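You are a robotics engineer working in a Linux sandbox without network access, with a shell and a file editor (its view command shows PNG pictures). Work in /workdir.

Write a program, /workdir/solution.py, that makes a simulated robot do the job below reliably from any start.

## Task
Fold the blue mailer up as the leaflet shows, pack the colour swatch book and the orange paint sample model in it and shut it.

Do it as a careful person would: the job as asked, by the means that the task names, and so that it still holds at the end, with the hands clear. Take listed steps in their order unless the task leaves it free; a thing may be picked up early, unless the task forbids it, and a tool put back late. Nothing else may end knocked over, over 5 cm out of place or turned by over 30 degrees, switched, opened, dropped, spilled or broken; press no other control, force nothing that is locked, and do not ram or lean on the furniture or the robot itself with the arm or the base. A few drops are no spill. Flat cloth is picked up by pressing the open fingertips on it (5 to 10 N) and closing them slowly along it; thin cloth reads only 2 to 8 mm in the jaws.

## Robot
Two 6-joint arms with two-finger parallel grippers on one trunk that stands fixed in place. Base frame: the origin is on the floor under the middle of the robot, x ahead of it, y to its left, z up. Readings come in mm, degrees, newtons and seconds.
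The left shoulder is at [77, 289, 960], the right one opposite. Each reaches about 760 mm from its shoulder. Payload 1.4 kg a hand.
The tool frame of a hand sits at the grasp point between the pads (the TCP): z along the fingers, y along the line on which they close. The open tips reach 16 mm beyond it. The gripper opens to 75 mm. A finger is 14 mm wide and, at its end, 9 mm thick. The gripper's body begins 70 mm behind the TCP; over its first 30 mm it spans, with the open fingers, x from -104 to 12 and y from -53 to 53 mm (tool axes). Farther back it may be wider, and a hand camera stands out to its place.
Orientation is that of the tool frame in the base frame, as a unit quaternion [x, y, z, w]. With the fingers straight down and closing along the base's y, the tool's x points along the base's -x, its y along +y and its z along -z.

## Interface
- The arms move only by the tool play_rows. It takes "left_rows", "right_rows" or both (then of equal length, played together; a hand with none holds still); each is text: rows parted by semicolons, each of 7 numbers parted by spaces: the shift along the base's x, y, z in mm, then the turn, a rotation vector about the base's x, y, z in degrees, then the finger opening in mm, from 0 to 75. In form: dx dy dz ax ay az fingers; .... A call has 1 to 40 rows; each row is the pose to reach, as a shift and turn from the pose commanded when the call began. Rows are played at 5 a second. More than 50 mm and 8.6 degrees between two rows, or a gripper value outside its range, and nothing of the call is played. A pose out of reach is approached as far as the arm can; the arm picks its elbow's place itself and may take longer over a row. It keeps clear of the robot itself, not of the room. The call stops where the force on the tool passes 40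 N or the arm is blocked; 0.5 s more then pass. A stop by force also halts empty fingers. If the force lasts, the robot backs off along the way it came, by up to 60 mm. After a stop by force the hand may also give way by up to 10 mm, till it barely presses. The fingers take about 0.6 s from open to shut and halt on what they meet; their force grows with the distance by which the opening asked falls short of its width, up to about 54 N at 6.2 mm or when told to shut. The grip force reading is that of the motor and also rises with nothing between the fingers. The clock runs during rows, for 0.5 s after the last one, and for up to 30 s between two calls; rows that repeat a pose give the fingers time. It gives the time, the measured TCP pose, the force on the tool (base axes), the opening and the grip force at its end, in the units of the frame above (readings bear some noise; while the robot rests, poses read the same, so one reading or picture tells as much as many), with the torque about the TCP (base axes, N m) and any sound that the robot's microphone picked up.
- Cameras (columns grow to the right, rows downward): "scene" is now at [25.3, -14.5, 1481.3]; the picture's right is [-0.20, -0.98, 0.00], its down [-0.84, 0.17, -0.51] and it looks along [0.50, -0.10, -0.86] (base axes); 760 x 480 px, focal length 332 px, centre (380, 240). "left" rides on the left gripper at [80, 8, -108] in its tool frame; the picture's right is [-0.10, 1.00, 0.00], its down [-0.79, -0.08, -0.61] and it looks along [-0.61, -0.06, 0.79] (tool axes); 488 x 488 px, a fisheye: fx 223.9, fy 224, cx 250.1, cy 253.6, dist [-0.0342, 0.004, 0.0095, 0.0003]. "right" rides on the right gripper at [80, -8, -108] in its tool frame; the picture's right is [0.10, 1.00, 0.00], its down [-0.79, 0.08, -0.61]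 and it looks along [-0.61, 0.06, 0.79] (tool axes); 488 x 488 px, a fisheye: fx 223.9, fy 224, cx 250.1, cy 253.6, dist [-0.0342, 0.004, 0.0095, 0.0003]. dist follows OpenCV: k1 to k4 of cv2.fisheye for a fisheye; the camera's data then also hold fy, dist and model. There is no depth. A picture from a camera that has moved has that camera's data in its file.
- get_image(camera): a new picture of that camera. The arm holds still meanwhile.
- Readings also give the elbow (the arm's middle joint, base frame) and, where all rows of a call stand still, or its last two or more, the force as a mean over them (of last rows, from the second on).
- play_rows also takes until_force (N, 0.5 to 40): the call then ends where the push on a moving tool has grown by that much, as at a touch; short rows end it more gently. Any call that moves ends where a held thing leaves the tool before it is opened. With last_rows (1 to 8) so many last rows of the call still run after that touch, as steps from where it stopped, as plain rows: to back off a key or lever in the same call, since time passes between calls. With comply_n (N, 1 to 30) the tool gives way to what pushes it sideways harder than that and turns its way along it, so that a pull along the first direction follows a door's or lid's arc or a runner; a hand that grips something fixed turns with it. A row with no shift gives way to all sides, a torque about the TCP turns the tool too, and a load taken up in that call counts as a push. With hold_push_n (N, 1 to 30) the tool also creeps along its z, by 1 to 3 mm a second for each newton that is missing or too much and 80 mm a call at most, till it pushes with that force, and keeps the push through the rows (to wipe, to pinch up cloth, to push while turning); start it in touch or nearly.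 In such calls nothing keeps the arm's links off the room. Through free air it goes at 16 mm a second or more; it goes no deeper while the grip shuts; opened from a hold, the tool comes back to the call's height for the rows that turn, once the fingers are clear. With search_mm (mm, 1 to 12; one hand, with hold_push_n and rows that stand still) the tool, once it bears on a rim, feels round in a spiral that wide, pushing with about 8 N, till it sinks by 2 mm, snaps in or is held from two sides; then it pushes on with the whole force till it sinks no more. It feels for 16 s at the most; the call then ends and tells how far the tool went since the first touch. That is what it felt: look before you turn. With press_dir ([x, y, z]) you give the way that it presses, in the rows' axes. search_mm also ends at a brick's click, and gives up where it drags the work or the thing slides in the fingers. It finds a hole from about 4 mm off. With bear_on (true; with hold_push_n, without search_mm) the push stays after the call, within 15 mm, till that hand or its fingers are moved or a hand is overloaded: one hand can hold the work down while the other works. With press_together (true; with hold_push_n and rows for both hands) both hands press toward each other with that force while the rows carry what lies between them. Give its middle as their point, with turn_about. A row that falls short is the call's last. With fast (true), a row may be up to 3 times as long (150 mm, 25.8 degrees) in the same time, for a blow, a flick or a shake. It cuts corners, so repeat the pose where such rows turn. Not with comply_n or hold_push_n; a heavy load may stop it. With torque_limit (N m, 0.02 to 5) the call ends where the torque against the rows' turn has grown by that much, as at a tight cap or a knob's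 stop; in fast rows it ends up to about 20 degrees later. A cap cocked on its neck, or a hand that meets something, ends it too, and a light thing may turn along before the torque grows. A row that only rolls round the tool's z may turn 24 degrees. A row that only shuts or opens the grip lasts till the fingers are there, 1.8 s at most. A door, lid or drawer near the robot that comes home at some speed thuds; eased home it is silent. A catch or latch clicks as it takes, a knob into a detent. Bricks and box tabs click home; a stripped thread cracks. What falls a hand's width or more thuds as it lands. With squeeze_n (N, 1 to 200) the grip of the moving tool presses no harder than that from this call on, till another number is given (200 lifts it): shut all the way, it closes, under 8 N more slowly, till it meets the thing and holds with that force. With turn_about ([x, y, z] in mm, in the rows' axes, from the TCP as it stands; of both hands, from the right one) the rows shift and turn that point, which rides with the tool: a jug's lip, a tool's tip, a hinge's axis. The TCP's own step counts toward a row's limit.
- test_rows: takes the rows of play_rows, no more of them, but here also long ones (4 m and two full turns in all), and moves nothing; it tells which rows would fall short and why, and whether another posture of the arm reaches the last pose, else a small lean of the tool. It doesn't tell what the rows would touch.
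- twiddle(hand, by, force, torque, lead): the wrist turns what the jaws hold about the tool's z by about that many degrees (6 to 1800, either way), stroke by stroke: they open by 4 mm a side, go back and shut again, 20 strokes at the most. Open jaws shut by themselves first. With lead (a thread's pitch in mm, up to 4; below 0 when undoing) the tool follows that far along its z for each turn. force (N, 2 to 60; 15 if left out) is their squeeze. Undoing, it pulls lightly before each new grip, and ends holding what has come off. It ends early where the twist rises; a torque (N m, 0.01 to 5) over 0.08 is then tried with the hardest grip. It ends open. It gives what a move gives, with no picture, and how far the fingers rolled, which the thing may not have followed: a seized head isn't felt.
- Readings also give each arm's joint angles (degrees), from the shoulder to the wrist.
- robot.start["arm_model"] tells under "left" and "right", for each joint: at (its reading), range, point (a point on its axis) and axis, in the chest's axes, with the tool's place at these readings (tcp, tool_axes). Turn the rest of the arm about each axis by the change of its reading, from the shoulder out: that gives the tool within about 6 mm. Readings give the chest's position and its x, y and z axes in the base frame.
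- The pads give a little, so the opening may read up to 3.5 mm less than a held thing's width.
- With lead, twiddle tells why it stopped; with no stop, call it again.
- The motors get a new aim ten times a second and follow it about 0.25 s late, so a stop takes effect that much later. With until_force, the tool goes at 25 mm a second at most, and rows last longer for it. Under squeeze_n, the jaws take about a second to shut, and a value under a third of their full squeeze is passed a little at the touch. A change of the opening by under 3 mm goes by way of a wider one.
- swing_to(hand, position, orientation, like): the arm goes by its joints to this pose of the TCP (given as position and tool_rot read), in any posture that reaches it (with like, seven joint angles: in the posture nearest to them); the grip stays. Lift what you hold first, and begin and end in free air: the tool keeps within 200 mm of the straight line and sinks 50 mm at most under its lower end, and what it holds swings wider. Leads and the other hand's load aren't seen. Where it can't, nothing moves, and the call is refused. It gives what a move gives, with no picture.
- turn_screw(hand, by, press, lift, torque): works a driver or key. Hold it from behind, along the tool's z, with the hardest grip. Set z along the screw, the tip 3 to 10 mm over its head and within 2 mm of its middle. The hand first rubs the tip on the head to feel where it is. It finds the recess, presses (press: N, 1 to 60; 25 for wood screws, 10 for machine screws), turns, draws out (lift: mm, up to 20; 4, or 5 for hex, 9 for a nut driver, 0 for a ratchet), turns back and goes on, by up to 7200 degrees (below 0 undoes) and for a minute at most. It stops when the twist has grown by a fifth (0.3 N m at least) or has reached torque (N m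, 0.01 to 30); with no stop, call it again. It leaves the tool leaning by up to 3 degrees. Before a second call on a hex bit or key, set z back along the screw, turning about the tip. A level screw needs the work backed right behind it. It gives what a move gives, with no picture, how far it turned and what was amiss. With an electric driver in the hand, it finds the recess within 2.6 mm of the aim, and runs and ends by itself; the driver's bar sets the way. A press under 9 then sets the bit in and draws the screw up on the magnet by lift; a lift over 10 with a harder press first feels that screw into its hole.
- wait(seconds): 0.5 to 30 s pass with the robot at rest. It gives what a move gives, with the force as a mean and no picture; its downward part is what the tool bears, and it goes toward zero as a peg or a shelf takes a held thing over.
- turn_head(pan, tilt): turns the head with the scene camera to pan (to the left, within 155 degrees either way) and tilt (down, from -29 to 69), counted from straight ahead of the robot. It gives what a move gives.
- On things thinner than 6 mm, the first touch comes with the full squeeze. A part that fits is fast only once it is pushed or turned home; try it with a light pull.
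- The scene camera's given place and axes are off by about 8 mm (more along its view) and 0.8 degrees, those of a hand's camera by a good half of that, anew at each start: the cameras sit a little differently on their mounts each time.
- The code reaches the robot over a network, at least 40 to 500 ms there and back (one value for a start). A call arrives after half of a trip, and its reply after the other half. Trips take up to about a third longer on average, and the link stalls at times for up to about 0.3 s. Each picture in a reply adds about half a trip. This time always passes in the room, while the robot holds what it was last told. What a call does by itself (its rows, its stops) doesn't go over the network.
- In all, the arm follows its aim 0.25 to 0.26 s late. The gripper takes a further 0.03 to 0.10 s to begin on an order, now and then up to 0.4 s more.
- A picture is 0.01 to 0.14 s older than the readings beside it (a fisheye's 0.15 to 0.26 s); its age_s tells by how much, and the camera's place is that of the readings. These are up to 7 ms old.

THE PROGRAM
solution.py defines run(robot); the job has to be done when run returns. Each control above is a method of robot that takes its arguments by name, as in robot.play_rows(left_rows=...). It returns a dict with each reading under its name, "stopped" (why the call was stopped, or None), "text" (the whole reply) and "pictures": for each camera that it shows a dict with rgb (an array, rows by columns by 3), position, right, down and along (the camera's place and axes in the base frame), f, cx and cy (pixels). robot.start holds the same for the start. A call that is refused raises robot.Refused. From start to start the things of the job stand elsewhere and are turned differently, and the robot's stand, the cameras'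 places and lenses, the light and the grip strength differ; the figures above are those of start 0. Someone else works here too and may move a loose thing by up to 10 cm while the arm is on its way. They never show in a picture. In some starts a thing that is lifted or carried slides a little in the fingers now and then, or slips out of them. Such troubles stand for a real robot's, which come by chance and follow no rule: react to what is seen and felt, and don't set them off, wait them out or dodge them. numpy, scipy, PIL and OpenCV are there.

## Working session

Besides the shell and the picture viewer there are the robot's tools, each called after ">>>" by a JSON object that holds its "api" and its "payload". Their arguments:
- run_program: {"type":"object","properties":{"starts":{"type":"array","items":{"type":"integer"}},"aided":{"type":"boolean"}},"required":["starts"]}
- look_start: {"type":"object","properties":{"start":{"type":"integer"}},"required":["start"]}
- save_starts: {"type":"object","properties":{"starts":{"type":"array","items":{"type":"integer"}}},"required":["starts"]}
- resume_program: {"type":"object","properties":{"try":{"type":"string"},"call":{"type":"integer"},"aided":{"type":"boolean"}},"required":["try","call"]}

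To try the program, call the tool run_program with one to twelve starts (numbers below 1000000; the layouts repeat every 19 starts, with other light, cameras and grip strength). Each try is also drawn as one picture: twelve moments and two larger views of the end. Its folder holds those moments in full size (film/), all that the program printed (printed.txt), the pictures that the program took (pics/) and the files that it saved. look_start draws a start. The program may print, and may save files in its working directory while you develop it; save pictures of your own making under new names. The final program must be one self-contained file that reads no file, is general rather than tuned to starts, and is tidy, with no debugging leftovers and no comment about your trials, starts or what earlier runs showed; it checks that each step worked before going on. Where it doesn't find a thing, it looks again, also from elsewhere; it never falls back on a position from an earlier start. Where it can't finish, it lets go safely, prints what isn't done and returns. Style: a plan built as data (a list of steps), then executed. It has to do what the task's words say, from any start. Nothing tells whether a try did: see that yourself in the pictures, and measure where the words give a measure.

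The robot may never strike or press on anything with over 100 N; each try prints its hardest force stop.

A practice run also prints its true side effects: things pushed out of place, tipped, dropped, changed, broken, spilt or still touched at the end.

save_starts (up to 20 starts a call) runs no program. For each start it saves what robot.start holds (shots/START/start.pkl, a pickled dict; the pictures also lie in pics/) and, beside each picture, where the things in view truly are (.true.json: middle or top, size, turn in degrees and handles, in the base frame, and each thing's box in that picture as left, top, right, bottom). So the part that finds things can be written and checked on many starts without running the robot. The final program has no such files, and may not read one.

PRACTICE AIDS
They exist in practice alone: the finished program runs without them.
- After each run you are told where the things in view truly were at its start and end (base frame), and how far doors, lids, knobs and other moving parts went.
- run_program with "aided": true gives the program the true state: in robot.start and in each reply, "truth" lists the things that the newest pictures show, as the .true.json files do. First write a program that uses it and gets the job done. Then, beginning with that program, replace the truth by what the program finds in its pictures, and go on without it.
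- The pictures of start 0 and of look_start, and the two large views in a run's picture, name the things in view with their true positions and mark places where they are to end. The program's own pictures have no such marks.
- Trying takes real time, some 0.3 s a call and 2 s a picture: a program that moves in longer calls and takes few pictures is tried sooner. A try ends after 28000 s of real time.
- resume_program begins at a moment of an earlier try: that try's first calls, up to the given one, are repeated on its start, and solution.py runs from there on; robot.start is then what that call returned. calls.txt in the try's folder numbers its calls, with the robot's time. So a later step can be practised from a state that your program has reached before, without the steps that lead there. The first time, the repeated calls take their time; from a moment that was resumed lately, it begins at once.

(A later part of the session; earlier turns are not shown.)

>>> {"api": "run_program", "payload": {"starts": [61,19,29,24,25,37,31,28], "aided": true}}

```text
start 61: the program ran to its end; ended at 339 s after 192 calls; force stops 0; side effects: none; picture: runs/034_start61/film.png
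truly, at the start (base frame, mm): blue mailer middle [452.0, 178.0, 741.0], turned -66.0 degrees; colour swatch book middle [567.0, -295.0, 752.0], turned -179.0 degrees; blue mailer inside top [456.0, 180.0, 743.0], turned -66.0 degrees; orange paint sample model middle [562.0, -219.0, 753.0], turned -174.0 degrees; blue mailer left inner wall middle [376.0, 348.0, 741.0], turned to -0.0 degrees (shut 90.0, open 0.0); blue mailer left wall top middle [390.0, 318.0, 741.0], turned to -0.0 degrees (shut 90.0, open 0.0); blue mailer left outer wall middle [404.0, 287.0, 741.0], turned to -0.0 degrees (shut 90.0, open 0.0); blue mailer left back ear middle [482.0, 309.0, 741.0], turned to 0.0 degrees (shut 90.0, open 0.0); blue mailer left front ear middle [335.0, 243.0, 741.0], turned to -0.0 degrees (shut 90.0, open 0.0); blue mailer left lid wing middle [560.0, 335.0, 741.0], turned to 0.0 degrees (shut 90.0, open 0.0); white sample tray middle [565.0, -259.0, 745.0], turned -177.0 degrees; blue mailer back wall middle [527.0, 211.0, 741.0], turned to -0.0 degrees (shut 90.0, open 0.0); blue mailer front wall middle [377.0, 145.0, 741.0], turned to 0.0 degrees (shut 90.0, open 0.0); blue mailer lid middle [600.0, 244.0, 741.0], turned to -0.0 degrees (shut 90.0, open 0.0)
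truly, at the end (base frame, mm): blue mailer middle [454.0, 143.0, 761.0], turned -80.0 degrees; colour swatch book middle [567.0, -295.0, 752.0], turned -179.0 degrees; blue mailer inside top [458.0, 144.0, 761.0], turned -80.0 degrees; orange paint sample model middle [562.0, -219.0, 753.0], turned -174.0 degrees; blue mailer left inner wall middle [453.0, 301.0, 827.0], turned to 1.3 degrees (shut 90.0, open 0.0); blue mailer left wall top middle [448.0, 278.0, 804.0], turned to 1.2 degrees (shut 90.0, open 0.0); blue mailer left front ear middle [420.0, 227.0, 803.0], turned to 82.5 degrees (shut 90.0, open 0.0); blue mailer left outer wall middle [443.0, 253.0, 782.0], turned to 46.2 degrees (shut 90.0, open 0.0); blue mailer front wall middle [414.0, 136.0, 810.0], turned to 81.7 degrees (shut 90.0, open 0.0); blue mailer left back ear middle [513.0, 244.0, 764.0], turned to 81.9 degrees (shut 90.0, open 0.0); white sample tray middle [565.0, -259.0, 745.0], turned -177.0 degrees; blue mailer left lid wing middle [592.0, 269.0, 742.0], turned to -0.1 degrees (shut 90.0, open 0.0); blue mailer back wall middle [531.0, 157.0, 742.0], turned to 22.8 degrees (shut 90.0, open 0.0); blue mailer right front ear middle [430.0, 30.0, 810.0], turned to -6.8 degrees (shut 90.0, open 0.0); blue mailer right inner wall middle [487.0, -39.0, 762.0], turned to -0.1 degrees (shut 90.0, open 0.0)
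truly, parts that move: blue mailer left inner wall turns from 90 (shut) to 0 (open) degrees: -0 at the start, -0 to 11.7 on the way, 1.3 at the end; blue mailer left wall top turns from 90 (shut) to 0 (open) degrees: -0 at the start, -0.1 to 13.6 on the way, 1.2 at the end; blue mailer left outer wall turns from 90 (shut) to 0 (open) degrees: -0 at the start, -0 to 89.2 on the way, 46.2 at the end; blue mailer left back ear turns from 90 (shut) to 0 (open) degrees: 0 at the start, -1 to 139.4 on the way, 81.9 at the end; blue mailer left front ear turns from 90 (shut) to 0 (open) degrees: -0 at the start, -22.7 to 139.9 on the way, 82.5 at the end; blue mailer left lid wing turns from 90 (shut) to 0 (open) degrees: 0 at the start, -0.5 to 0.3 on the way, -0.1 at the end; blue mailer back wall turns from 90 (shut) to 0 (open) degrees: -0 at the start, -0.1 to 139.9 on the way, 22.8 at the end; blue mailer front wall turns from 90 (shut) to 0 (open) degrees: 0 at the start, 0 to 146.3 on the way, 81.7 at the end

start 19: the program ran to its end; ended at 517 s after 296 calls; force stops 0; side effects: sample box front is still touched; picture: runs/034_start19/film.png
truly, at the start (base frame, mm): blue mailer middle [473.0, 72.0, 741.0], turned -33.0 degrees; colour swatch book middle [445.0, -289.0, 752.0], turned 86.0 degrees; blue mailer inside top [475.0, 75.0, 743.0], turned -33.0 degrees; orange paint sample model middle [521.0, -292.0, 753.0], turned 91.0 degrees; blue mailer left front ear middle [339.0, 63.0, 741.0], turned to -0.0 degrees (shut 90.0, open 0.0); blue mailer left outer wall middle [373.0, 137.0, 741.0], turned to -0.0 degrees (shut 90.0, open 0.0); blue mailer left wall top middle [345.0, 155.0, 741.0], turned to -0.0 degrees (shut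 90.0, open 0.0); blue mailer left inner wall middle [317.0, 173.0, 741.0], turned to -0.0 degrees (shut 90.0, open 0.0); blue mailer front wall middle [428.0, 4.0, 741.0], turned to 0.0 degrees (shut 90.0, open 0.0); blue mailer left back ear middle [427.0, 198.0, 741.0], turned to 0.0 degrees (shut 90.0, open 0.0); blue mailer back wall middle [518.0, 141.0, 741.0], turned to -0.0 degrees (shut 90.0, open 0.0); blue mailer left lid wing middle [478.0, 262.0, 741.0], turned to 0.0 degrees (shut 90.0, open 0.0); blue mailer right front ear middle [519.0, -54.0, 741.0], turned to -0.0 degrees (shut 90.0, open 0.0); blue mailer right outer wall middle [573.0, 7.0, 741.0], turned to -0.0 degrees (shut 90.0, open 0.0); blue mailer lid middle [561.0, 208.0, 741.0], turned to -0.0 degrees (shut 90.0, open 0.0); blue mailer right back ear middle [607.0, 81.0, 741.0], turned to 0.0 degrees (shut 90.0, open 0.0)
truly, at the end (base frame, mm): blue mailer middle [417.0, 130.0, 742.0], turned -91.0 degrees; colour swatch book middle [445.0, -289.0, 752.0], turned 86.0 degrees; blue mailer inside top [421.0, 130.0, 743.0], turned -91.0 degrees; orange paint sample model middle [521.0, -292.0, 753.0], turned 91.0 degrees; blue mailer left front ear middle [389.0, 215.0, 771.0], turned to 89.4 degrees (shut 90.0, open 0.0); blue mailer left inner wall middle [418.0, 211.0, 773.0], turned to 93.1 degrees (shut 90.0, open 0.0); blue mailer left outer wall middle [419.0, 218.0, 772.0], turned to 89.5 degrees (shut 90.0, open 0.0); blue mailer left wall top middle [418.0, 215.0, 803.0], turned to 86.2 degrees (shut 90.0, open 0.0); blue mailer front wall middle [365.0, 131.0, 772.0], turned to 89.2 degrees (shut 90.0, open 0.0); blue mailer right inner wall middle [413.0, -46.0, 771.0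], turned to -0.2 degrees (shut 90.0, open 0.0); blue mailer left back ear middle [451.0, 214.0, 773.0], turned to 89.6 degrees (shut 90.0, open 0.0); blue mailer right wall top middle [413.0, -22.0, 748.0], turned to 38.3 degrees (shut 90.0, open 0.0); blue mailer right outer wall middle [414.0, 11.0, 744.0], turned to 4.2 degrees (shut 90.0, open 0.0); blue mailer back wall middle [472.0, 128.0, 772.0], turned to 82.9 degrees (shut 90.0, open 0.0); blue mailer right back ear middle [450.0, 32.0, 773.0], turned to 59.3 degrees (shut 90.0, open 0.0); blue mailer right lid wing middle [480.0, 29.0, 852.0], turned to -0.6 degrees (shut 90.0, open 0.0)
truly, parts that move: blue mailer left front ear turns from 90 (shut) to 0 (open) degrees: -0 at the start, -18.3 to 137.3 on the way, 89.4 at the end; blue mailer left outer wall turns from 90 (shut) to 0 (open) degrees: -0 at the start, -0 to 90.4 on the way, 89.5 at the end; blue mailer left wall top turns from 90 (shut) to 0 (open) degrees: -0 at the start, -0 to 95 on the way, 86.2 at the end; blue mailer left inner wall turns from 90 (shut) to 0 (open) degrees: -0 at the start, -0 to 108.9 on the way, 93.1 at the end; blue mailer front wall turns from 90 (shut) to 0 (open) degrees: 0 at the start, 0 to 144.7 on the way, 89.2 at the end; blue mailer left back ear turns from 90 (shut) to 0 (open) degrees: 0 at the start, -1.3 to 141.6 on the way, 89.6 at the end; blue mailer back wall turns from 90 (shut) to 0 (open) degrees: -0 at the start, -0.1 to 139.9 on the way, 82.9 at the end; blue mailer left lid wing turns from 90 (shut) to 0 (open) degrees: 0 at the start, -1.4 to 5.6 on the way, -1.2 at the end

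start 29: the program ran to its end; ended at 539 s after 325 calls; force stops 0; side effects: none; picture: runs/034_start29/film.png
truly, at the start (base frame, mm): blue mailer middle [439.0, 159.0, 741.0], turned -115.0 degrees; colour swatch book middle [530.0, -186.0, 752.0], turned -82.0 degrees; blue mailer inside top [443.0, 157.0, 743.0], turned -115.0 degrees; orange paint sample model middle [455.0, -199.0, 753.0], turned -77.0 degrees; blue mailer front wall middle [365.0, 193.0, 741.0], turned to 0.0 degrees (shut 90.0, open 0.0); blue mailer right front ear middle [321.0, 95.0, 741.0], turned to -0.0 degrees (shut 90.0, open 0.0); blue mailer right outer wall middle [389.0, 51.0, 741.0], turned to -0.0 degrees (shut 90.0, open 0.0); blue mailer left front ear middle [411.0, 290.0, 741.0], turned to -0.0 degrees (shut 90.0, open 0.0); blue mailer right wall top middle [375.0, 20.0, 741.0], turned to -0.0 degrees (shut 90.0, open 0.0); blue mailer back wall middle [514.0, 124.0, 741.0], turned to -0.0 degrees (shut 90.0, open 0.0); blue mailer left outer wall middle [489.0, 267.0, 741.0], turned to -0.0 degrees (shut 90.0, open 0.0); blue mailer right inner wall middle [361.0, -10.0, 741.0], turned to -0.0 degrees (shut 90.0, open 0.0); blue mailer right back ear middle [467.0, 27.0, 741.0], turned to 0.0 degrees (shut 90.0, open 0.0); blue mailer left wall top middle [503.0, 297.0, 741.0], turned to -0.0 degrees (shut 90.0, open 0.0); blue mailer left back ear middle [557.0, 222.0, 741.0], turned to 0.0 degrees (shut 90.0, open 0.0); blue mailer left inner wall middle [517.0, 327.0, 741.0], turned to -0.0 degrees (shut 90.0, open 0.0)
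truly, at the end (base frame, mm): blue mailer middle [421.0, 148.0, 741.0], turned -74.0 degrees; colour swatch book middle [530.0, -186.0, 752.0], turned -82.0 degrees; blue mailer inside top [425.0, 149.0, 743.0], turned -74.0 degrees; orange paint sample model middle [455.0, -199.0, 753.0], turned -77.0 degrees; blue mailer left lid wing middle [444.0, 257.0, 852.0], turned to -1.2 degrees (shut 90.0, open 0.0); blue mailer left wall top middle [398.0, 230.0, 803.0], turned to 84.7 degrees (shut 90.0, open 0.0); blue mailer left outer wall middle [397.0, 233.0, 772.0], turned to 89.6 degrees (shut 90.0, open 0.0); blue mailer tuck flap middle [469.0, 161.0, 929.0], turned to 1.4 degrees (shut 90.0, open 0.0); blue mailer lid middle [470.0, 162.0, 852.0], turned to 1.0 degrees (shut 90.0, open 0.0); blue mailer front wall middle [371.0, 134.0, 772.0], turned to 90.0 degrees (shut 90.0, open 0.0); blue mailer back wall middle [471.0, 162.0, 772.0], turned to 89.7 degrees (shut 90.0, open 0.0); white sample tray middle [495.0, -192.0, 745.0], turned -80.0 degrees; blue mailer right lid wing middle [497.0, 66.0, 853.0], turned to -0.1 degrees (shut 90.0, open 0.0); blue mailer right front ear middle [416.0, 57.0, 771.0], turned to 87.3 degrees (shut 90.0, open 0.0); blue mailer right back ear middle [472.0, 72.0, 771.0], turned to 85.9 degrees (shut 90.0, open 0.0); blue mailer right inner wall middle [453.0, 34.0, 824.0], turned to 1.4 degrees (shut 90.0, open 0.0)
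truly, parts that move: blue mailer front wall turns from 90 (shut) to 0 (open) degrees: 0 at the start, 0 to 146.9 on the way, 90 at the end; blue mailer right front ear turns from 90 (shut) to 0 (open) degrees: -0 at the start, -24.1 to 147.9 on the way, 87.3 at the end; blue mailer right outer wall turns from 90 (shut) to 0 (open) degrees: -0 at the start, -0.8 to 90.4 on the way, 50.4 at the end; blue mailer left front ear turns from 90 (shut) to 0 (open) degrees: -0 at the start, -24.1 to 139.3 on the way, 89.4 at the end; blue mailer right wall top turns from 90 (shut) to 0 (open) degrees: -0 at the start, -0.3 to 94.4 on the way, 52.9 at the end; blue mailer back wall turns from 90 (shut) to 0 (open) degrees: -0 at the start, -0 to 140.2 on the way, 89.7 at the end; blue mailer left outer wall turns from 90 (shut) to 0 (open) degrees: -0 at the start, -0 to 90.4 on the way, 89.6 at the end; blue mailer right inner wall turns from 90 (shut) to 0 (open) degrees: -0 at the start, -0.1 to 12.2 on the way, 1.4 at the end

start 24: the program ran to its end; ended at 451 s after 294 calls; force stops 0; side effects: sample box front is still touched; sample box right inner is still touched; picture: runs/034_start24/film.png
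truly, at the start (base frame, mm): blue mailer middle [428.0, 197.0, 741.0], turned -106.0 degrees; colour swatch book middle [508.0, -290.0, 752.0], turned -148.0 degrees; blue mailer inside top [432.0, 196.0, 743.0], turned -106.0 degrees; orange paint sample model middle [466.0, -227.0, 753.0], turned -143.0 degrees; blue mailer right front ear middle [321.0, 116.0, 741.0], turned to -0.0 degrees (shut 90.0, open 0.0); blue mailer right outer wall middle [395.0, 82.0, 741.0], turned to -0.0 degrees (shut 90.0, open 0.0); blue mailer right wall top middle [386.0, 50.0, 741.0], turned to -0.0 degrees (shut 90.0, open 0.0); blue mailer front wall middle [350.0, 219.0, 741.0], turned to 0.0 degrees (shut 90.0, open 0.0); blue mailer right inner wall middle [377.0, 18.0, 741.0], turned to -0.0 degrees (shut 90.0, open 0.0); blue mailer right back ear middle [476.0, 71.0, 741.0], turned to 0.0 degrees (shut 90.0, open 0.0); blue mailer back wall middle [507.0, 174.0, 741.0], turned to -0.0 degrees (shut 90.0, open 0.0); blue mailer left front ear middle [380.0, 322.0, 741.0], turned to -0.0 degrees (shut 90.0, open 0.0); blue mailer left outer wall middle [461.0, 311.0, 741.0], turned to -0.0 degrees (shut 90.0, open 0.0); blue mailer right lid wing middle [557.0, 56.0, 741.0], turned to 0.0 degrees (shut 90.0, open 0.0); blue mailer left wall top middle [470.0, 344.0, 741.0], turned to -0.0 degrees (shut 90.0, open 0.0); blue mailer left back ear middle [535.0, 278.0, 741.0], turned to 0.0 degrees (shut 90.0, open 0.0)
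truly, at the end (base frame, mm): blue mailer middle [437.0, 93.0, 742.0], turned -93.0 degrees; colour swatch book middle [508.0, -290.0, 752.0], turned -148.0 degrees; blue mailer inside top [441.0, 93.0, 743.0], turned -93.0 degrees; orange paint sample model middle [465.0, -227.0, 753.0], turned -143.0 degrees; blue mailer left front ear middle [412.0, 179.0, 770.0], turned to 89.4 degrees (shut 90.0, open 0.0); blue mailer right inner wall middle [428.0, -86.0, 769.0], turned to -1.7 degrees (shut 90.0, open 0.0); blue mailer left inner wall middle [441.0, 174.0, 774.0], turned to 96.1 degrees (shut 90.0, open 0.0); blue mailer left outer wall middle [441.0, 181.0, 772.0], turned to 89.5 degrees (shut 90.0, open 0.0); blue mailer left wall top middle [441.0, 178.0, 803.0], turned to 83.2 degrees (shut 90.0, open 0.0); blue mailer front wall middle [386.0, 95.0, 772.0], turned to 90.6 degrees (shut 90.0, open 0.0); blue mailer right wall top middle [430.0, -59.0, 751.0], turned to 27.2 degrees (shut 90.0, open 0.0); blue mailer left back ear middle [474.0, 176.0, 773.0], turned to 89.6 degrees (shut 90.0, open 0.0); blue mailer right outer wall middle [431.0, -26.0, 745.0], turned to 7.2 degrees (shut 90.0, open 0.0); blue mailer back wall middle [492.0, 90.0, 772.0], turned to 82.4 degrees (shut 90.0, open 0.0); blue mailer right front ear middle [404.0, 7.0, 770.0], turned to 84.2 degrees (shut 90.0, open 0.0); blue mailer right back ear middle [467.0, -2.0, 773.0], turned to 67.9 degrees (shut 90.0, open 0.0)
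truly, parts that move: blue mailer right front ear turns from 90 (shut) to 0 (open) degrees: -0 at the start, -22.9 to 142.9 on the way, 84.2 at the end; blue mailer right outer wall turns from 90 (shut) to 0 (open) degrees: -0 at the start, -0 to 26.7 on the way, 7.2 at the end; blue mailer right wall top turns from 90 (shut) to 0 (open) degrees: -0 at the start, -0.1 to 73.6 on the way, 27.2 at the end; blue mailer front wall turns from 90 (shut) to 0 (open) degrees: 0 at the start, 0 to 146.4 on the way, 90.6 at the end; blue mailer right inner wall turns from 90 (shut) to 0 (open) degrees: -0 at the start, -1.8 to 13 on the way, -1.7 at the end; blue mailer right back ear turns from 90 (shut) to 0 (open) degrees: 0 at the start, -7.2 to 120.3 on the way, 67.9 at the end; blue mailer back wall turns from 90 (shut) to 0 (open) degrees: -0 at the start, -0.1 to 139.7 on the way, 82.4 at the end; blue mailer left front ear turns from 90 (shut) to 0 (open) degrees: -0 at the start, -22.9 to 135.7 on the way, 89.4 at the end

start 25: the program ran to its end; ended at 512 s after 294 calls; force stops 0; side effects: sample box front is still touched; sample box right inner is still touched; picture: runs/034_start25/film.png
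truly, at the start (base frame, mm): blue mailer middle [481.0, 114.0, 741.0], turned -77.0 degrees; colour swatch book middle [475.0, -227.0, 752.0], turned -91.0 degrees; blue mailer inside top [485.0, 115.0, 743.0], turned -77.0 degrees; orange paint sample model middle [399.0, -228.0, 753.0], turned -86.0 degrees; blue mailer left inner wall middle [438.0, 295.0, 741.0], turned to -0.0 degrees (shut 90.0, open 0.0); blue mailer left wall top middle [446.0, 263.0, 741.0], turned to -0.0 degrees (shut 90.0, open 0.0); blue mailer left outer wall middle [454.0, 230.0, 741.0], turned to -0.0 degrees (shut 90.0, open 0.0); blue mailer left front ear middle [378.0, 200.0, 741.0], turned to -0.0 degrees (shut 90.0, open 0.0); blue mailer left back ear middle [535.0, 237.0, 741.0], turned to 0.0 degrees (shut 90.0, open 0.0); white sample tray middle [439.0, -228.0, 745.0], turned -89.0 degrees; blue mailer left lid wing middle [616.0, 248.0, 741.0], turned to 0.0 degrees (shut 90.0, open 0.0)
truly, at the end (base frame, mm): blue mailer middle [421.0, 116.0, 742.0], turned -90.0 degrees; colour swatch book middle [475.0, -227.0, 752.0], turned -91.0 degrees; orange paint sample model middle [399.0, -228.0, 753.0], turned -86.0 degrees; blue mailer left front ear middle [392.0, 201.0, 771.0], turned to 89.4 degrees (shut 90.0, open 0.0); blue mailer right inner wall middle [421.0, -64.0, 765.0], turned to -2.0 degrees (shut 90.0, open 0.0); blue mailer left inner wall middle [421.0, 198.0, 774.0], turned to 95.4 degrees (shut 90.0, open 0.0); blue mailer left outer wall middle [421.0, 205.0, 772.0], turned to 89.5 degrees (shut 90.0, open 0.0); blue mailer left wall top middle [421.0, 202.0, 803.0], turned to 83.9 degrees (shut 90.0, open 0.0); blue mailer front wall middle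 [369.0, 116.0, 772.0], turned to 90.1 degrees (shut 90.0, open 0.0); blue mailer right wall top middle [421.0, -36.0, 749.0], turned to 26.4 degrees (shut 90.0, open 0.0); blue mailer left back ear middle [454.0, 201.0, 773.0], turned to 89.5 degrees (shut 90.0, open 0.0); blue mailer right outer wall middle [421.0, -3.0, 744.0], turned to 4.8 degrees (shut 90.0, open 0.0); blue mailer back wall middle [476.0, 116.0, 772.0], turned to 82.5 degrees (shut 90.0, open 0.0); blue mailer right back ear middle [456.0, 22.0, 773.0], turned to 65.0 degrees (shut 90.0, open 0.0); blue mailer right front ear middle [392.0, 29.0, 771.0], turned to 83.9 degrees (shut 90.0, open 0.0); white sample tray middle [439.0, -228.0, 745.0], turned -89.0 degrees
truly, parts that move: blue mailer left inner wall turns from 90 (shut) to 0 (open) degrees: -0 at the start, -0 to 96.6 on the way, 95.4 at the end; blue mailer left wall top turns from 90 (shut) to 0 (open) degrees: -0 at the start, -0.1 to 94.3 on the way, 83.9 at the end; blue mailer left outer wall turns from 90 (shut) to 0 (open) degrees: -0 at the start, -0 to 90.4 on the way, 89.5 at the end; blue mailer left front ear turns from 90 (shut) to 0 (open) degrees: -0 at the start, -17.6 to 137 on the way, 89.4 at the end; blue mailer left back ear turns from 90 (shut) to 0 (open) degrees: 0 at the start, -1.2 to 120 on the way, 89.5 at the end; blue mailer left lid wing turns from 90 (shut) to 0 (open) degrees: 0 at the start, -2.4 to 2.1 on the way, -1.2 at the end; blue mailer front wall turns from 90 (shut) to 0 (open) degrees: 0 at the start, 0 to 144.4 on the way, 90.1 at the end; blue mailer back wall turns from 90 (shut) to 0 (open) degrees: -0 at the start, -0.1 to 139.8 on the way, 82.5 at the end

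start 37: the program ran to its end; ended at 518 s after 300 calls; force stops 0; side effects: sample box front is still touched; picture: runs/034_start37/film.png
truly, at the start (base frame, mm): blue mailer middle [461.0, 132.0, 741.0], turned -63.0 degrees; colour swatch book middle [522.0, -256.0, 752.0], turned -155.0 degrees; blue mailer inside top [465.0, 134.0, 743.0], turned -63.0 degrees; orange paint sample model middle [487.0, -188.0, 753.0], turned -150.0 degrees; blue mailer left front ear middle [340.0, 191.0, 741.0], turned to -0.0 degrees (shut 90.0, open 0.0); blue mailer front wall middle [388.0, 95.0, 741.0], turned to 0.0 degrees (shut 90.0, open 0.0); blue mailer left outer wall middle [406.0, 238.0, 741.0], turned to -0.0 degrees (shut 90.0, open 0.0); blue mailer left wall top middle [391.0, 268.0, 741.0], turned to -0.0 degrees (shut 90.0, open 0.0); blue mailer left inner wall middle [376.0, 297.0, 741.0], turned to -0.0 degrees (shut 90.0, open 0.0); blue mailer left back ear middle [483.0, 264.0, 741.0], turned to 0.0 degrees (shut 90.0, open 0.0); blue mailer back wall middle [534.0, 170.0, 741.0], turned to -0.0 degrees (shut 90.0, open 0.0); blue mailer right front ear middle [439.0, 0.0, 741.0], turned to -0.0 degrees (shut 90.0, open 0.0); blue mailer right outer wall middle [516.0, 26.0, 741.0], turned to -0.0 degrees (shut 90.0, open 0.0); blue mailer left lid wing middle [560.0, 295.0, 741.0], turned to 0.0 degrees (shut 90.0, open 0.0); blue mailer right back ear middle [582.0, 73.0, 741.0], turned to 0.0 degrees (shut 90.0, open 0.0); blue mailer right wall top middle [531.0, -4.0, 741.0], turned to -0.0 degrees (shut 90.0, open 0.0)
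truly, at the end (base frame, mm): blue mailer middle [450.0, 157.0, 742.0], turned -99.0 degrees; colour swatch book middle [522.0, -256.0, 752.0], turned -155.0 degrees; orange paint sample model middle [487.0, -188.0, 753.0], turned -150.0 degrees; blue mailer left front ear middle [436.0, 246.0, 770.0], turned to 89.5 degrees (shut 90.0, open 0.0); blue mailer left inner wall middle [464.0, 238.0, 774.0], turned to 98.4 degrees (shut 90.0, open 0.0); blue mailer left wall top middle [464.0, 242.0, 803.0], turned to 80.8 degrees (shut 90.0, open 0.0); blue mailer left outer wall middle [465.0, 245.0, 772.0], turned to 89.6 degrees (shut 90.0, open 0.0); blue mailer right inner wall middle [423.0, -14.0, 777.0], turned to -0.1 degrees (shut 90.0, open 0.0); blue mailer front wall middle [400.0, 166.0, 772.0], turned to 90.2 degrees (shut 90.0, open 0.0); blue mailer left back ear middle [497.0, 236.0, 773.0], turned to 89.8 degrees (shut 90.0, open 0.0); blue mailer right wall top middle [426.0, 8.0, 753.0], turned to 41.0 degrees (shut 90.0, open 0.0); blue mailer right outer wall middle [431.0, 40.0, 747.0], turned to 5.9 degrees (shut 90.0, open 0.0); blue mailer back wall middle [506.0, 149.0, 773.0], turned to 82.0 degrees (shut 90.0, open 0.0); blue mailer right back ear middle [471.0, 57.0, 775.0], turned to 60.3 degrees (shut 90.0, open 0.0); blue mailer right lid wing middle [501.0, 49.0, 853.0], turned to -1.3 degrees (shut 90.0, open 0.0); blue mailer right front ear middle [408.0, 75.0, 772.0], turned to 81.8 degrees (shut 90.0, open 0.0)
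truly, parts that move: blue mailer left front ear turns from 90 (shut) to 0 (open) degrees: -0 at the start, -18.4 to 139.4 on the way, 89.5 at the end; blue mailer front wall turns from 90 (shut) to 0 (open) degrees: 0 at the start, 0 to 144.8 on the way, 90.2 at the end; blue mailer left outer wall turns from 90 (shut) to 0 (open) degrees: -0 at the start, -0 to 90.4 on the way, 89.6 at the end; blue mailer left wall top turns from 90 (shut) to 0 (open) degrees: -0 at the start, -0.1 to 97.7 on the way, 80.8 at the end; blue mailer left inner wall turns from 90 (shut) to 0 (open) degrees: -0 at the start, -0.1 to 109.4 on the way, 98.4 at the end; blue mailer left back ear turns from 90 (shut) to 0 (open) degrees: 0 at the start, -1.1 to 139.8 on the way, 89.8 at the end; blue mailer back wall turns from 90 (shut) to 0 (open) degrees: -0 at the start, -0.1 to 140.1 on the way, 82 at the end; blue mailer right front ear turns from 90 (shut) to 0 (open) degrees: -0 at the start, -18.4 to 139 on the way, 81.8 at the end

start 31: the program ran to its end; ended at 604 s after 324 calls; force stops 2, the hardest at 45 N; side effects: sample box front is still touched; sample box right inner is still touched; picture: runs/034_start31/film.png
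truly, at the start (base frame, mm): blue mailer middle [490.0, 245.0, 741.0], turned -73.0 degrees; colour swatch book middle [487.0, -173.0, 752.0], turned 144.0 degrees; blue mailer inside top [494.0, 246.0, 743.0], turned -73.0 degrees; orange paint sample model middle [529.0, -110.0, 753.0], turned 149.0 degrees; blue mailer left inner wall middle [436.0, 422.0, 741.0], turned to -0.0 degrees (shut 90.0, open 0.0); blue mailer left wall top middle [445.0, 391.0, 741.0], turned to -0.0 degrees (shut 90.0, open 0.0); blue mailer left front ear middle [382.0, 324.0, 741.0], turned to -0.0 degrees (shut 90.0, open 0.0); blue mailer left outer wall middle [455.0, 358.0, 741.0], turned to -0.0 degrees (shut 90.0, open 0.0); blue mailer left back ear middle [536.0, 371.0, 741.0], turned to 0.0 degrees (shut 90.0, open 0.0); white sample tray middle [507.0, -143.0, 745.0], turned 146.0 degrees; blue mailer front wall middle [412.0, 221.0, 741.0], turned to 0.0 degrees (shut 90.0, open 0.0); blue mailer left lid wing middle [617.0, 387.0, 741.0], turned to 0.0 degrees (shut 90.0, open 0.0)
truly, at the end (base frame, mm): blue mailer middle [415.0, 190.0, 742.0], turned -92.0 degrees; colour swatch book middle [496.0, -191.0, 752.0], turned 137.0 degrees; blue mailer inside top [419.0, 190.0, 744.0], turned -92.0 degrees; orange paint sample model middle [545.0, -133.0, 753.0], turned 143.0 degrees; blue mailer right inner wall middle [409.0, 8.0, 761.0], turned to -2.1 degrees (shut 90.0, open 0.0); blue mailer left inner wall middle [417.0, 272.0, 774.0], turned to 93.5 degrees (shut 90.0, open 0.0); blue mailer left outer wall middle [417.0, 279.0, 773.0], turned to 89.5 degrees (shut 90.0, open 0.0); blue mailer left wall top middle [417.0, 276.0, 804.0], turned to 85.8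 degrees (shut 90.0, open 0.0); blue mailer front wall middle [364.0, 192.0, 772.0], turned to 91.1 degrees (shut 90.0, open 0.0); blue mailer right wall top middle [410.0, 38.0, 748.0], turned to 23.4 degrees (shut 90.0, open 0.0); blue mailer left back ear middle [450.0, 274.0, 774.0], turned to 89.4 degrees (shut 90.0, open 0.0); blue mailer right outer wall middle [411.0, 72.0, 744.0], turned to 3.4 degrees (shut 90.0, open 0.0); blue mailer back wall middle [470.0, 189.0, 774.0], turned to 82.8 degrees (shut 90.0, open 0.0); blue mailer right back ear middle [446.0, 95.0, 774.0], turned to 64.4 degrees (shut 90.0, open 0.0); blue mailer right front ear middle [383.0, 104.0, 770.0], turned to 84.3 degrees (shut 90.0, open 0.0); blue mailer left lid wing middle [483.0, 288.0, 853.0], turned to -1.2 degrees (shut 90.0, open 0.0)
truly, parts that move: blue mailer left inner wall turns from 90 (shut) to 0 (open) degrees: -0 at the start, -0 to 94.6 on the way, 93.5 at the end; blue mailer left wall top turns from 90 (shut) to 0 (open) degrees: -0 at the start, -0.1 to 98.3 on the way, 85.8 at the end; blue mailer left front ear turns from 90 (shut) to 0 (open) degrees: -0 at the start, -23.7 to 138.2 on the way, 89.4 at the end; blue mailer left outer wall turns from 90 (shut) to 0 (open) degrees: -0 at the start, -0 to 90.4 on the way, 89.5 at the end; blue mailer left back ear turns from 90 (shut) to 0 (open) degrees: 0 at the start, -1 to 120.3 on the way, 89.4 at the end; blue mailer front wall turns from 90 (shut) to 0 (open) degrees: 0 at the start, 0 to 146.7 on the way, 91.1 at the end; blue mailer left lid wing turns from 90 (shut) to 0 (open) degrees: 0 at the start, -1.7 to 8.5 on the way, -1.2 at the end; blue mailer back wall turns from 90 (shut) to 0 (open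) degrees: -0 at the start, -0.1 to 139.5 on the way, 82.8 at the end

start 28: the program ran to its end; ended at 750 s after 417 calls; force stops 0; side effects: sample box on the floor; picture: runs/034_start28/film.png
truly, at the start (base frame, mm): blue mailer middle [462.0, 254.0, 741.0], turned -53.0 degrees; colour swatch book middle [508.0, -80.0, 752.0], turned 168.0 degrees; blue mailer inside top [465.0, 257.0, 743.0], turned -53.0 degrees; orange paint sample model middle [521.0, -5.0, 753.0], turned 173.0 degrees; blue mailer left front ear middle [333.0, 292.0, 741.0], turned to -0.0 degrees (shut 90.0, open 0.0); blue mailer front wall middle [397.0, 205.0, 741.0], turned to 0.0 degrees (shut 90.0, open 0.0); blue mailer left outer wall middle [390.0, 349.0, 741.0], turned to -0.0 degrees (shut 90.0, open 0.0); blue mailer left wall top middle [370.0, 376.0, 741.0], turned to -0.0 degrees (shut 90.0, open 0.0); blue mailer left inner wall middle [350.0, 403.0, 741.0], turned to -0.0 degrees (shut 90.0, open 0.0); blue mailer right front ear middle [462.0, 120.0, 741.0], turned to -0.0 degrees (shut 90.0, open 0.0); blue mailer left back ear middle [461.0, 389.0, 741.0], turned to 0.0 degrees (shut 90.0, open 0.0); blue mailer back wall middle [527.0, 304.0, 741.0], turned to -0.0 degrees (shut 90.0, open 0.0); blue mailer right outer wall middle [534.0, 159.0, 741.0], turned to -0.0 degrees (shut 90.0, open 0.0); blue mailer right wall top middle [554.0, 132.0, 741.0], turned to -0.0 degrees (shut 90.0, open 0.0); blue mailer right back ear middle [591.0, 217.0, 741.0], turned to 0.0 degrees (shut 90.0, open 0.0); blue mailer left lid wing middle [532.0, 431.0, 741.0], turned to 0.0 degrees (shut 90.0, open 0.0)
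truly, at the end (base frame, mm): blue mailer middle [344.0, 46.0, 1.0], turned -137.0 degrees; colour swatch book middle [535.0, -68.0, 752.0], turned 175.0 degrees; orange paint sample model middle [347.0, 54.0, 750.0], turned -135.0 degrees
truly, parts that move: blue mailer left front ear turns from 90 (shut) to 0 (open) degrees: -0 at the start, -25.8 to 144.4 on the way, 89.4 at the end; blue mailer front wall turns from 90 (shut) to 0 (open) degrees: 0 at the start, 0 to 147.5 on the way, 89.9 at the end; blue mailer left outer wall turns from 90 (shut) to 0 (open) degrees: -0 at the start, -0 to 90.4 on the way, 89.6 at the end; blue mailer left wall top turns from 90 (shut) to 0 (open) degrees: -0 at the start, -0 to 99.1 on the way, 81 at the end; blue mailer left inner wall turns from 90 (shut) to 0 (open) degrees: -0 at the start, -0 to 110.4 on the way, 98.2 at the end; blue mailer right front ear turns from 90 (shut) to 0 (open) degrees: -0 at the start, -25.8 to 144.8 on the way, 89.5 at the end; blue mailer left back ear turns from 90 (shut) to 0 (open) degrees: 0 at the start, -1.1 to 123.4 on the way, 89.4 at the end; blue mailer back wall turns from 90 (shut) to 0 (open) degrees: -0 at the start, -0 to 139.5 on the way, 86.7 at the end
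```

```bash
cd /workdir; for s in 28 19 24; do echo == $s; cut -c1-170 runs/034_start$s/log.txt | awk '/LEFT SIDE/{f=1} f'; done
```

```text
== 28
194 LEFT SIDE err[-0 0 y-0] | F=82 B=88 lid=4 lfe=90 lbe=89 lo=90 lt=81 li=98 rfe=-11
203 pinch l[-55 -54 26] F[-1 -0 1] op2 err[0 1 y0] | lid=1
219 ear held r[62 23 16] F[5 -2 -1] op0 err[-5 5 y3] z1 t1 | F=90 rbe=119
224 == right back ear err[-0 -0 y-0] z2 t2 | rbe=70
236 ear held r[63 29 19] F[7 -1 -0] op0 err[-6 7 y4] | B=83 rbe=118 rw=12
241 == right back ear err[-0 0 y0] z1 t1 | rbe=70 rw=0
257 ear held r[59 -21 23] F[1 1 -1] op0 err[-1 0 y1] z2 t1 | rfe=145
262 == right front ear err[0 -0 y-0] z1 t1 | rfe=86 rbe=65
280 side up r[88 -10 99] F[1 1 1] op0 err[2 -0 y0] z3 t2 | rbe=82 ro=59 rt=65 ri=10
283 == right raise err[0 -0 y-1] z2 t1 | rbe=70 ro=30 rt=36 ri=1
300 side up r[90 -10 99] F[1 1 -0] op0 err[1 2 y-0] z2 t1 | rbe=85 ro=69 rt=53 ri=5
303 == right raise err[0 -0 y-0] z2 t1 | rbe=74 ro=36 rt=36 ri=1
311 pinch l[-37 74 150] F[-1 -0 0] op2 err[-1 -1 y0] | 
314 upright r[219 -7 27] F[0 -1 1] op0 err[0 -0 y-0] | lid=7 ro=27
328 look right 0.72 [ 2.5 -8.9 -3.2]
328 roll 90 r[75 -19 60] F[2 -3 3] op59 err[0 -0 y0] | rfe=89 rbe=89 ro=85 rt=93 ri=12
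334 roll 160 r[79 -7 28] F[-2 -3 9] op23 err[1 0 y-0] | B=86 ro=90 rt=98 ri=61
335 closed r[85 -9 27] F[-1 -3 18] op8 err[-0 1 y-0] | rt=70 ri=110
337 SOUND heard: click
337 stroke r[85 -16 26] F[-1 -0 22] op9 err[1 0 y-0] | rt=80 ri=100
341 == right side err[0 0 y-0] | 
352 picked r[128 133 100] F[1 -3 -1] op0 err[-24 -2 y-9] | lid=-0
354 look right 0.29 [-1.4  9.5  2.1]
355 SOUND heard: thud, thud
356 SET r[-2 -4 14] F[0 0 0] op0 err[-91 70 y-45] | F=90 B=87 lfe=89 lbe=89 lo=90 lt=81 li=98 rfe=90 rbe=89 ro=90 rt=80 ri=99 col[-61 214 11 y-48 t0] ora[-115 162 12 y-42
359 look scene 0.00 
359 == book err[0 0 y0] |  col[-61 214 11 y-48 t0] ora[-115 162 12 y-42 t0]
362 look left 0.00 [ 4.2  3.5 -2.1]
365 picked l[-113 159 91] F[2 -5 -2] op40 err[0 0 y0] | 
367 look left 0.00 [0. 0. 0.]
369 SET l[1 -2 31] F[0 0 -0] op40 err[0 0 y0] | F=90 B=87 lfe=89 lbe=89 lo=90 lt=81 li=98 rfe=90 rbe=89 ro=90 rt=80 ri=99 col[-62 214 11 y-48 t0] ora[-4 -4 34 y1 t1]
372 look scene 0.00 
372 == model err[0 0 y0] |  col[-62 214 11 y-48 t0] ora[-8 -4 9 y2 t0]
374 look scene 0.00 
376 look right 0.00 [ 2.1 -2.6 -5.3]
377 pinch r[37 57 148] F[1 0 0] op0 err[0 0 y0] | 
TROUBLE right wing the right hand missed the lid panel ['fold_wing:395', 'settle:87']
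382 look scene 0.00 
382 AFTER err[0 0 y0] | F=90 B=87 lfe=89 lbe=89 lo=90 lt=81 li=98 rfe=90 rbe=89 ro=90 rt=80 ri=99
383 look scene 0.00 
383 == right wing err[0 0 y0] | 
384 look scene 0.00 
386 look right 0.00 [0. 0. 0.]
387 pinch r[37 57 148] F[1 0 0] op0 err[0 0 y0] | 
TROUBLE right wing the right hand missed the lid panel ['fold_wing:395', 'settle:87']
392 look scene 0.00 
392 AFTER err[0 0 y0] | F=90 B=87 lfe=89 lbe=89 lo=90 lt=81 li=98 rfe=90 rbe=89 ro=90 rt=80 ri=99
393 look scene 0.00 
393 == right wing err[0 0 y0] | 
395 look scene 0.00 
397 look right 0.00 [0. 0. 0.]
398 pinch r[36 57 151] F[1 -0 0] op0 err[0 0 y0] | 
TROUBLE left wing the right hand missed the lid panel ['fold_wing:395', 'settle:87']
403 look scene 0.00 
403 AFTER err[0 0 y0] | F=90 B=87 lfe=89 lbe=89 lo=90 lt=81 li=98 rfe=90 rbe=89 ro=90 rt=80 ri=99
404 look scene 0.00 
404 == left wing err[0 0 y0] | 
405 look scene 0.00 
407 look right 0.00 [0. 0. 0.]
408 pinch r[35 57 152] F[-1 0 0] op0 err[0 0 y0] | 
TROUBLE left wing the right hand missed the lid panel ['fold_wing:395', 'settle:87']
413 look scene 0.00 
413 AFTER err[0 0 y0] | F=90 B=87 lfe=89 lbe=89 lo=90 lt=81 li=98 rfe=90 rbe=89 ro=90 rt=80 ri=99
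414 look scene 0.00 
414 == left wing err[0 0 y0] | 
FAILED KeyError(None) ['whole:19', 'fold_flap:412', 'bend:197', 'go:121']
415 END err[0 0 y0] | F=90 B=87 lfe=89 lbe=89 lo=90 lt=81 li=98 rfe=90 rbe=89 ro=90 rt=80 ri=99 col[-62 214 11 y-48 t0] ora[-8 -4 9 y2 t0]
t 747.0
marks front:6 back:47 set back:78 lback ear:89 lfront ear:116 lraise:137 lside:156 rback ear:195 rfront ear:242 rraise:263 rside:304 book:342 model:360 rwing:373 lwing:39
== 19
193 LEFT SIDE err[-0 0 y-0] | F=85 B=86 lid=3 lfe=89 lbe=89 lo=90 lt=86 li=93 rfe=-4
200 pinch l[-54 -53 26] F[-1 -1 1] op3 err[-0 2 y-1] z1 t1 | lid=0
215 ear held r[62 32 18] F[7 -1 1] op0 err[-8 5 y3] | rbe=120
220 == right back ear err[-0 -0 y-0] | rbe=70
231 ear held r[62 32 21] F[6 -1 1] op0 err[-8 5 y3] | F=87 rbe=121
236 == right back ear err[0 0 y0] | rbe=71
252 ear held r[57 -17 31] F[0 1 -1] op0 err[-0 0 y-0] | rfe=140
257 == right front ear err[-0 -0 y-0] | rfe=83 rbe=57
273 side up r[89 -8 102] F[1 -1 0] op0 err[0 0 y-0] z1 t1 | B=83 ro=3 rt=35
276 == right raise err[0 -0 y-0] z1 t1 | 
291 side up r[89 -8 103] F[1 -1 -0] op0 err[-1 0 y0] | rt=38
294 == right raise err[-0 0 y0] | 
FAILED Trouble('gave up right raise') ['whole:28']
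294 END err[-0 0 y0] | F=89 B=83 lfe=89 lbe=90 lo=90 lt=86 li=93 rfe=83 rbe=59 ro=4 rt=38 col[418 35 11 y177 t0] ora[420 111 12 y-178 t0]
t 513.0
marks front:6 back:46 set back:77 lback ear:88 lfront ear:116 lraise:137 lside:156 rback ear:194 rfront ear:237 rraise:258
== 24
190 LEFT SIDE err[0 -0 y0] | F=85 B=84 lid=7 lfe=89 lbe=89 lo=90 lt=83 li=97 rfe=-9
197 pinch l[-55 -53 28] F[-0 -1 0] op2 err[1 0 y-0] | lid=1
212 ear held r[61 25 14] F[4 -2 0] op0 err[-6 5 y2] | F=88 rbe=119
217 == right back ear err[0 -0 y-0] z1 t1 | rbe=70
229 ear held r[62 31 17] F[6 -2 1] op0 err[-7 5 y3] | rbe=120
234 == right back ear err[0 -0 y-0] | rbe=71
250 ear held r[58 -21 24] F[1 1 -1] op0 err[-0 0 y0] z1 t1 | rfe=143 rbe=75
255 == right front ear err[0 -0 y-0] z1 t1 | rfe=84 rbe=64
271 side up r[87 -7 102] F[1 -1 -0] op0 err[2 -2 y-1] z1 t1 | rbe=68 ro=8 rt=36
274 == right raise err[0 -0 y-0] z1 t1 | rt=25
289 side up r[89 -10 101] F[1 -1 -0] op0 err[-2 1 y-0] | rt=37
292 == right raise err[0 -0 y-0] | rt=27
FAILED Trouble('gave up right raise') ['whole:28']
292 END err[0 -0 y-0] | F=91 B=82 lfe=89 lbe=90 lo=90 lt=83 li=96 rfe=84 rbe=68 ro=7 rt=27 col[379 91 11 y-55 t0] ora[318 45 12 y-50 t0]
t 447.6
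marks front:6 back:47 set back:77 lback ear:88 lfront ear:116 lraise:137 lside:156 rback ear:191 rfront ear:235 rraise:256
```

```bash
cd /workdir; grep -h "ear held\|ear err" runs/034_start{61,19,29,24,25,37,31,28}/log.txt | cut -c1-130 | grep -v "front ear" | grep "be=" ; echo; cut -c1-170 runs/034_start29/log.txt | awk '/LEFT SIDE/{f=1} f'; tail -12 runs/034_start61/log.txt | cut -c1-170
```

```text
113 ear held l[-58 44 31] F[-2 -2 4] op0 err[4 1 y-1] | F=92 B=8 lbe=64 rfe=-7
118 == left back ear err[0 -0 y0] | B=23 lbe=34
132 ear held l[-55 62 31] F[-1 -1 1] op0 err[-0 1 y-1] | F=89 B=18 lbe=139
137 == left back ear err[-0 -0 y0] | lbe=82
110 ear held l[-51 30 23] F[-2 -1 1] op0 err[5 2 y-1] | F=90 B=74 lbe=142 rfe=-2
115 == left back ear err[-0 -0 y-0] | lbe=83
215 ear held r[62 32 18] F[7 -1 1] op0 err[-8 5 y3] | rbe=120
220 == right back ear err[-0 -0 y-0] | rbe=70
231 ear held r[62 32 21] F[6 -1 1] op0 err[-8 5 y3] | F=87 rbe=121
236 == right back ear err[0 0 y0] | rbe=71
110 ear held l[-62 26 19] F[-6 -1 -0] op0 err[8 5 y-3] z5 t5 | F=95 B=83 lbe=120 rfe=-5
115 == left back ear err[-0 -0 y-0] | F=89 B=76 lbe=70
214 ear held r[63 26 11] F[6 -2 0] op0 err[-5 3 y2] | F=89 rbe=128 rw=-7
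219 == right back ear err[0 -0 y0] | rbe=75 rw=-2
230 ear held r[63 31 19] F[6 -2 1] op0 err[-7 5 y4] | rbe=124
235 == right back ear err[-0 0 y0] | rbe=75
253 ear held r[59 -22 24] F[2 0 1] op0 err[-1 1 y-0] | rfe=148 rbe=79
110 ear held l[-62 27 20] F[-5 -2 -0] op0 err[6 4 y-2] z3 t3 | F=93 B=83 lbe=119
115 == left back ear err[-0 -0 y0] | F=89 B=75 lbe=70
212 ear held r[61 25 14] F[4 -2 0] op0 err[-6 5 y2] | F=88 rbe=119
217 == right back ear err[0 -0 y-0] z1 t1 | rbe=70
229 ear held r[62 31 17] F[6 -2 1] op0 err[-7 5 y3] | rbe=120
234 == right back ear err[0 -0 y-0] | rbe=71
250 ear held r[58 -21 24] F[1 1 -1] op0 err[-0 0 y0] z1 t1 | rfe=143 rbe=75
111 ear held l[-60 29 22] F[-4 -1 0] op0 err[5 4 y-2] | F=90 lbe=120
116 == left back ear err[0 0 y-0] | lbe=70
132 ear held l[-58 -20 24] F[-1 1 -1] op0 err[1 -0 y1] | B=77 lfe=137 lbe=74
213 ear held r[60 27 14] F[5 -1 0] op0 err[-7 3 y2] | F=88 rbe=122 rw=-5
218 == right back ear err[0 0 y-0] | rbe=72 rw=-2
229 ear held r[63 30 18] F[6 -1 1] op0 err[-6 3 y2] | rbe=122
234 == right back ear err[0 0 y-0] | rbe=72
250 ear held r[59 -22 24] F[1 1 -0] op0 err[-1 1 y0] | rfe=142 rbe=78
111 ear held l[-51 26 24] F[-2 -1 1] op0 err[4 2 y-2] | F=90 B=75 lbe=140 lw=3
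116 == left back ear err[-0 0 y-0] | B=70 lbe=66
217 ear held r[62 31 19] F[7 -1 1] op0 err[-7 4 y4] | rbe=123 rw=-4
222 == right back ear err[-0 0 y-0] | rbe=72 rw=-1
233 ear held r[61 34 23] F[7 -1 1] op0 err[-9 6 y3] | B=84 rbe=122 rw=2
238 == right back ear err[-0 0 y-0] | rbe=72 rw=-1
139 ear held l[-63 29 23] F[-6 -1 1] op0 err[5 3 y-1] | F=91 lbe=120 rfe=-2
144 == left back ear err[-0 0 y-0] | lbe=70
160 ear held l[-58 -19 25] F[-1 1 -0] op0 err[1 1 y1] | lfe=138 lbe=74
242 ear held r[63 27 12] F[5 -1 0] op0 err[-5 3 y2] | F=89 rbe=123 rw=-6
247 == right back ear err[0 0 y0] | rbe=72 rw=-2
258 ear held r[61 31 18] F[6 -2 1] op0 err[-9 4 y3] | rbe=119
263 == right back ear err[0 0 y-0] | rbe=72
110 ear held l[-60 27 21] F[-6 -1 -1] op0 err[6 6 y-3] z9 t9 | F=98 lbe=123
115 == left back ear err[0 0 y-0] | F=89 B=73 lbe=72
219 ear held r[62 23 16] F[5 -2 -1] op0 err[-5 5 y3] z1 t1 | F=90 rbe=119
224 == right back ear err[-0 -0 y-0] z2 t2 | rbe=70
236 ear held r[63 29 19] F[7 -1 -0] op0 err[-6 7 y4] | B=83 rbe=118 rw=12
241 == right back ear err[-0 0 y0] z1 t1 | rbe=70 rw=0

192 LEFT SIDE err[0 -0 y0] | F=86 B=85 lid=7 lfe=89 lbe=89 lo=90 lt=85 li=94 rfe=-7
199 pinch l[-56 -53 27] F[-0 1 1] op2 err[-0 2 y1] | lid=1
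214 ear held r[63 26 11] F[6 -2 0] op0 err[-5 3 y2] | F=89 rbe=128 rw=-7
219 == right back ear err[0 -0 y0] | rbe=75 rw=-2
230 ear held r[63 31 19] F[6 -2 1] op0 err[-7 5 y4] | rbe=124
235 == right back ear err[-0 0 y0] | rbe=75
253 ear held r[59 -22 24] F[2 0 1] op0 err[-1 1 y-0] | rfe=148 rbe=79
258 == right front ear err[-0 -0 y-0] | rfe=87 rbe=73
274 side up r[90 -11 101] F[3 -1 0] op0 err[0 1 y-0] | rfe=90 rbe=90 ro=90 rt=7 ri=6
277 == right raise err[0 -0 y-0] | rfe=87 rbe=77 ro=40 rt=0 ri=1
285 pinch l[-37 70 149] F[-0 1 1] op2 err[-0 -0 y0] | fl=0
288 upright r[215 -12 32] F[-0 -6 2] op0 err[0 -0 y-1] | lid=5 rbe=81
301 roll 90 r[65 -11 65] F[1 -1 4] op56 err[-0 -0 y-0] | rbe=89 ro=86 rt=87 ri=10
307 STOP stopped in row 2 (right hand): the arm was blocked; the commanded pose is n
TROUBLE right side stopped in row 2 (right hand): the arm was blocked; the comm ['roll_side:338', 'ease:130']
315 AFTER err[0 -0 y0] | F=90 B=90 lid=0 lfe=89 lbe=89 lo=90 lt=85 li=95 rfe=87 rbe=86 ro=50 rt=53 ri=1
316 == right side err[0 -0 y0] | 
319 pinch l[-24 95 193] F[-1 2 6] op0 err[16 -3 y-3] z8 t9 | 
TROUBLE right side the left hand missed the lid panel ['roll_side:325', 'settle:87']
322 AFTER err[0 -0 y0] | F=90 B=90 lfe=89 lbe=89 lo=90 lt=85 li=95 rfe=87 rbe=86 ro=50 rt=53
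323 == right side err[0 -0 y0] | 
FAILED Trouble('gave up right side') ['whole:28']
323 END err[0 -0 y0] | F=90 B=90 lfe=89 lbe=89 lo=90 lt=85 li=95 rfe=87 rbe=86 ro=50 rt=53 col[351 13 11 y-8 t0] ora[343 -63 12 y-3 t0]
t 535.1
marks front:6 back:47 set back:77 lback ear:88 lfront ear:116 lraise:137 lside:156 rback ear:193 rfront ear:236 rraise:259 rside:278
186 AFTER err[-0 -0 y0] z20 t22 | F=82 B=23 lfe=82 lbe=82 lo=46 li=1 rfe=-7
187 look scene 0.14 
187 LEFT SIDE err[-0 0 y0] z20 t22 | F=82 B=23 lfe=82 lbe=82 lo=46 rfe=-7
TROUBLE left side there is no place at which the hands reach the work ['roll_side:325', 'settle:74']
189 look scene 0.14 
189 AFTER err[-0 -0 y0] z20 t22 | F=82 B=23 lfe=82 lbe=82 lo=46 rfe=-7
190 look scene 0.14 
190 LEFT SIDE err[-0 0 y0] z20 t22 | F=82 B=23 lfe=82 lbe=82 lo=46 rfe=-7
FAILED Trouble('gave up left side') ['whole:28']
190 END err[-0 0 y0] z20 t22 | F=82 B=23 lfe=82 lbe=82 lo=46 rfe=-7 col[451 35 11 y-99 t0] ora[375 43 12 y-94 t0]
t 333.5
marks front:6 back:48 set back:80 lback ear:91 lfront ear:138 lraise:159 lside:178
```

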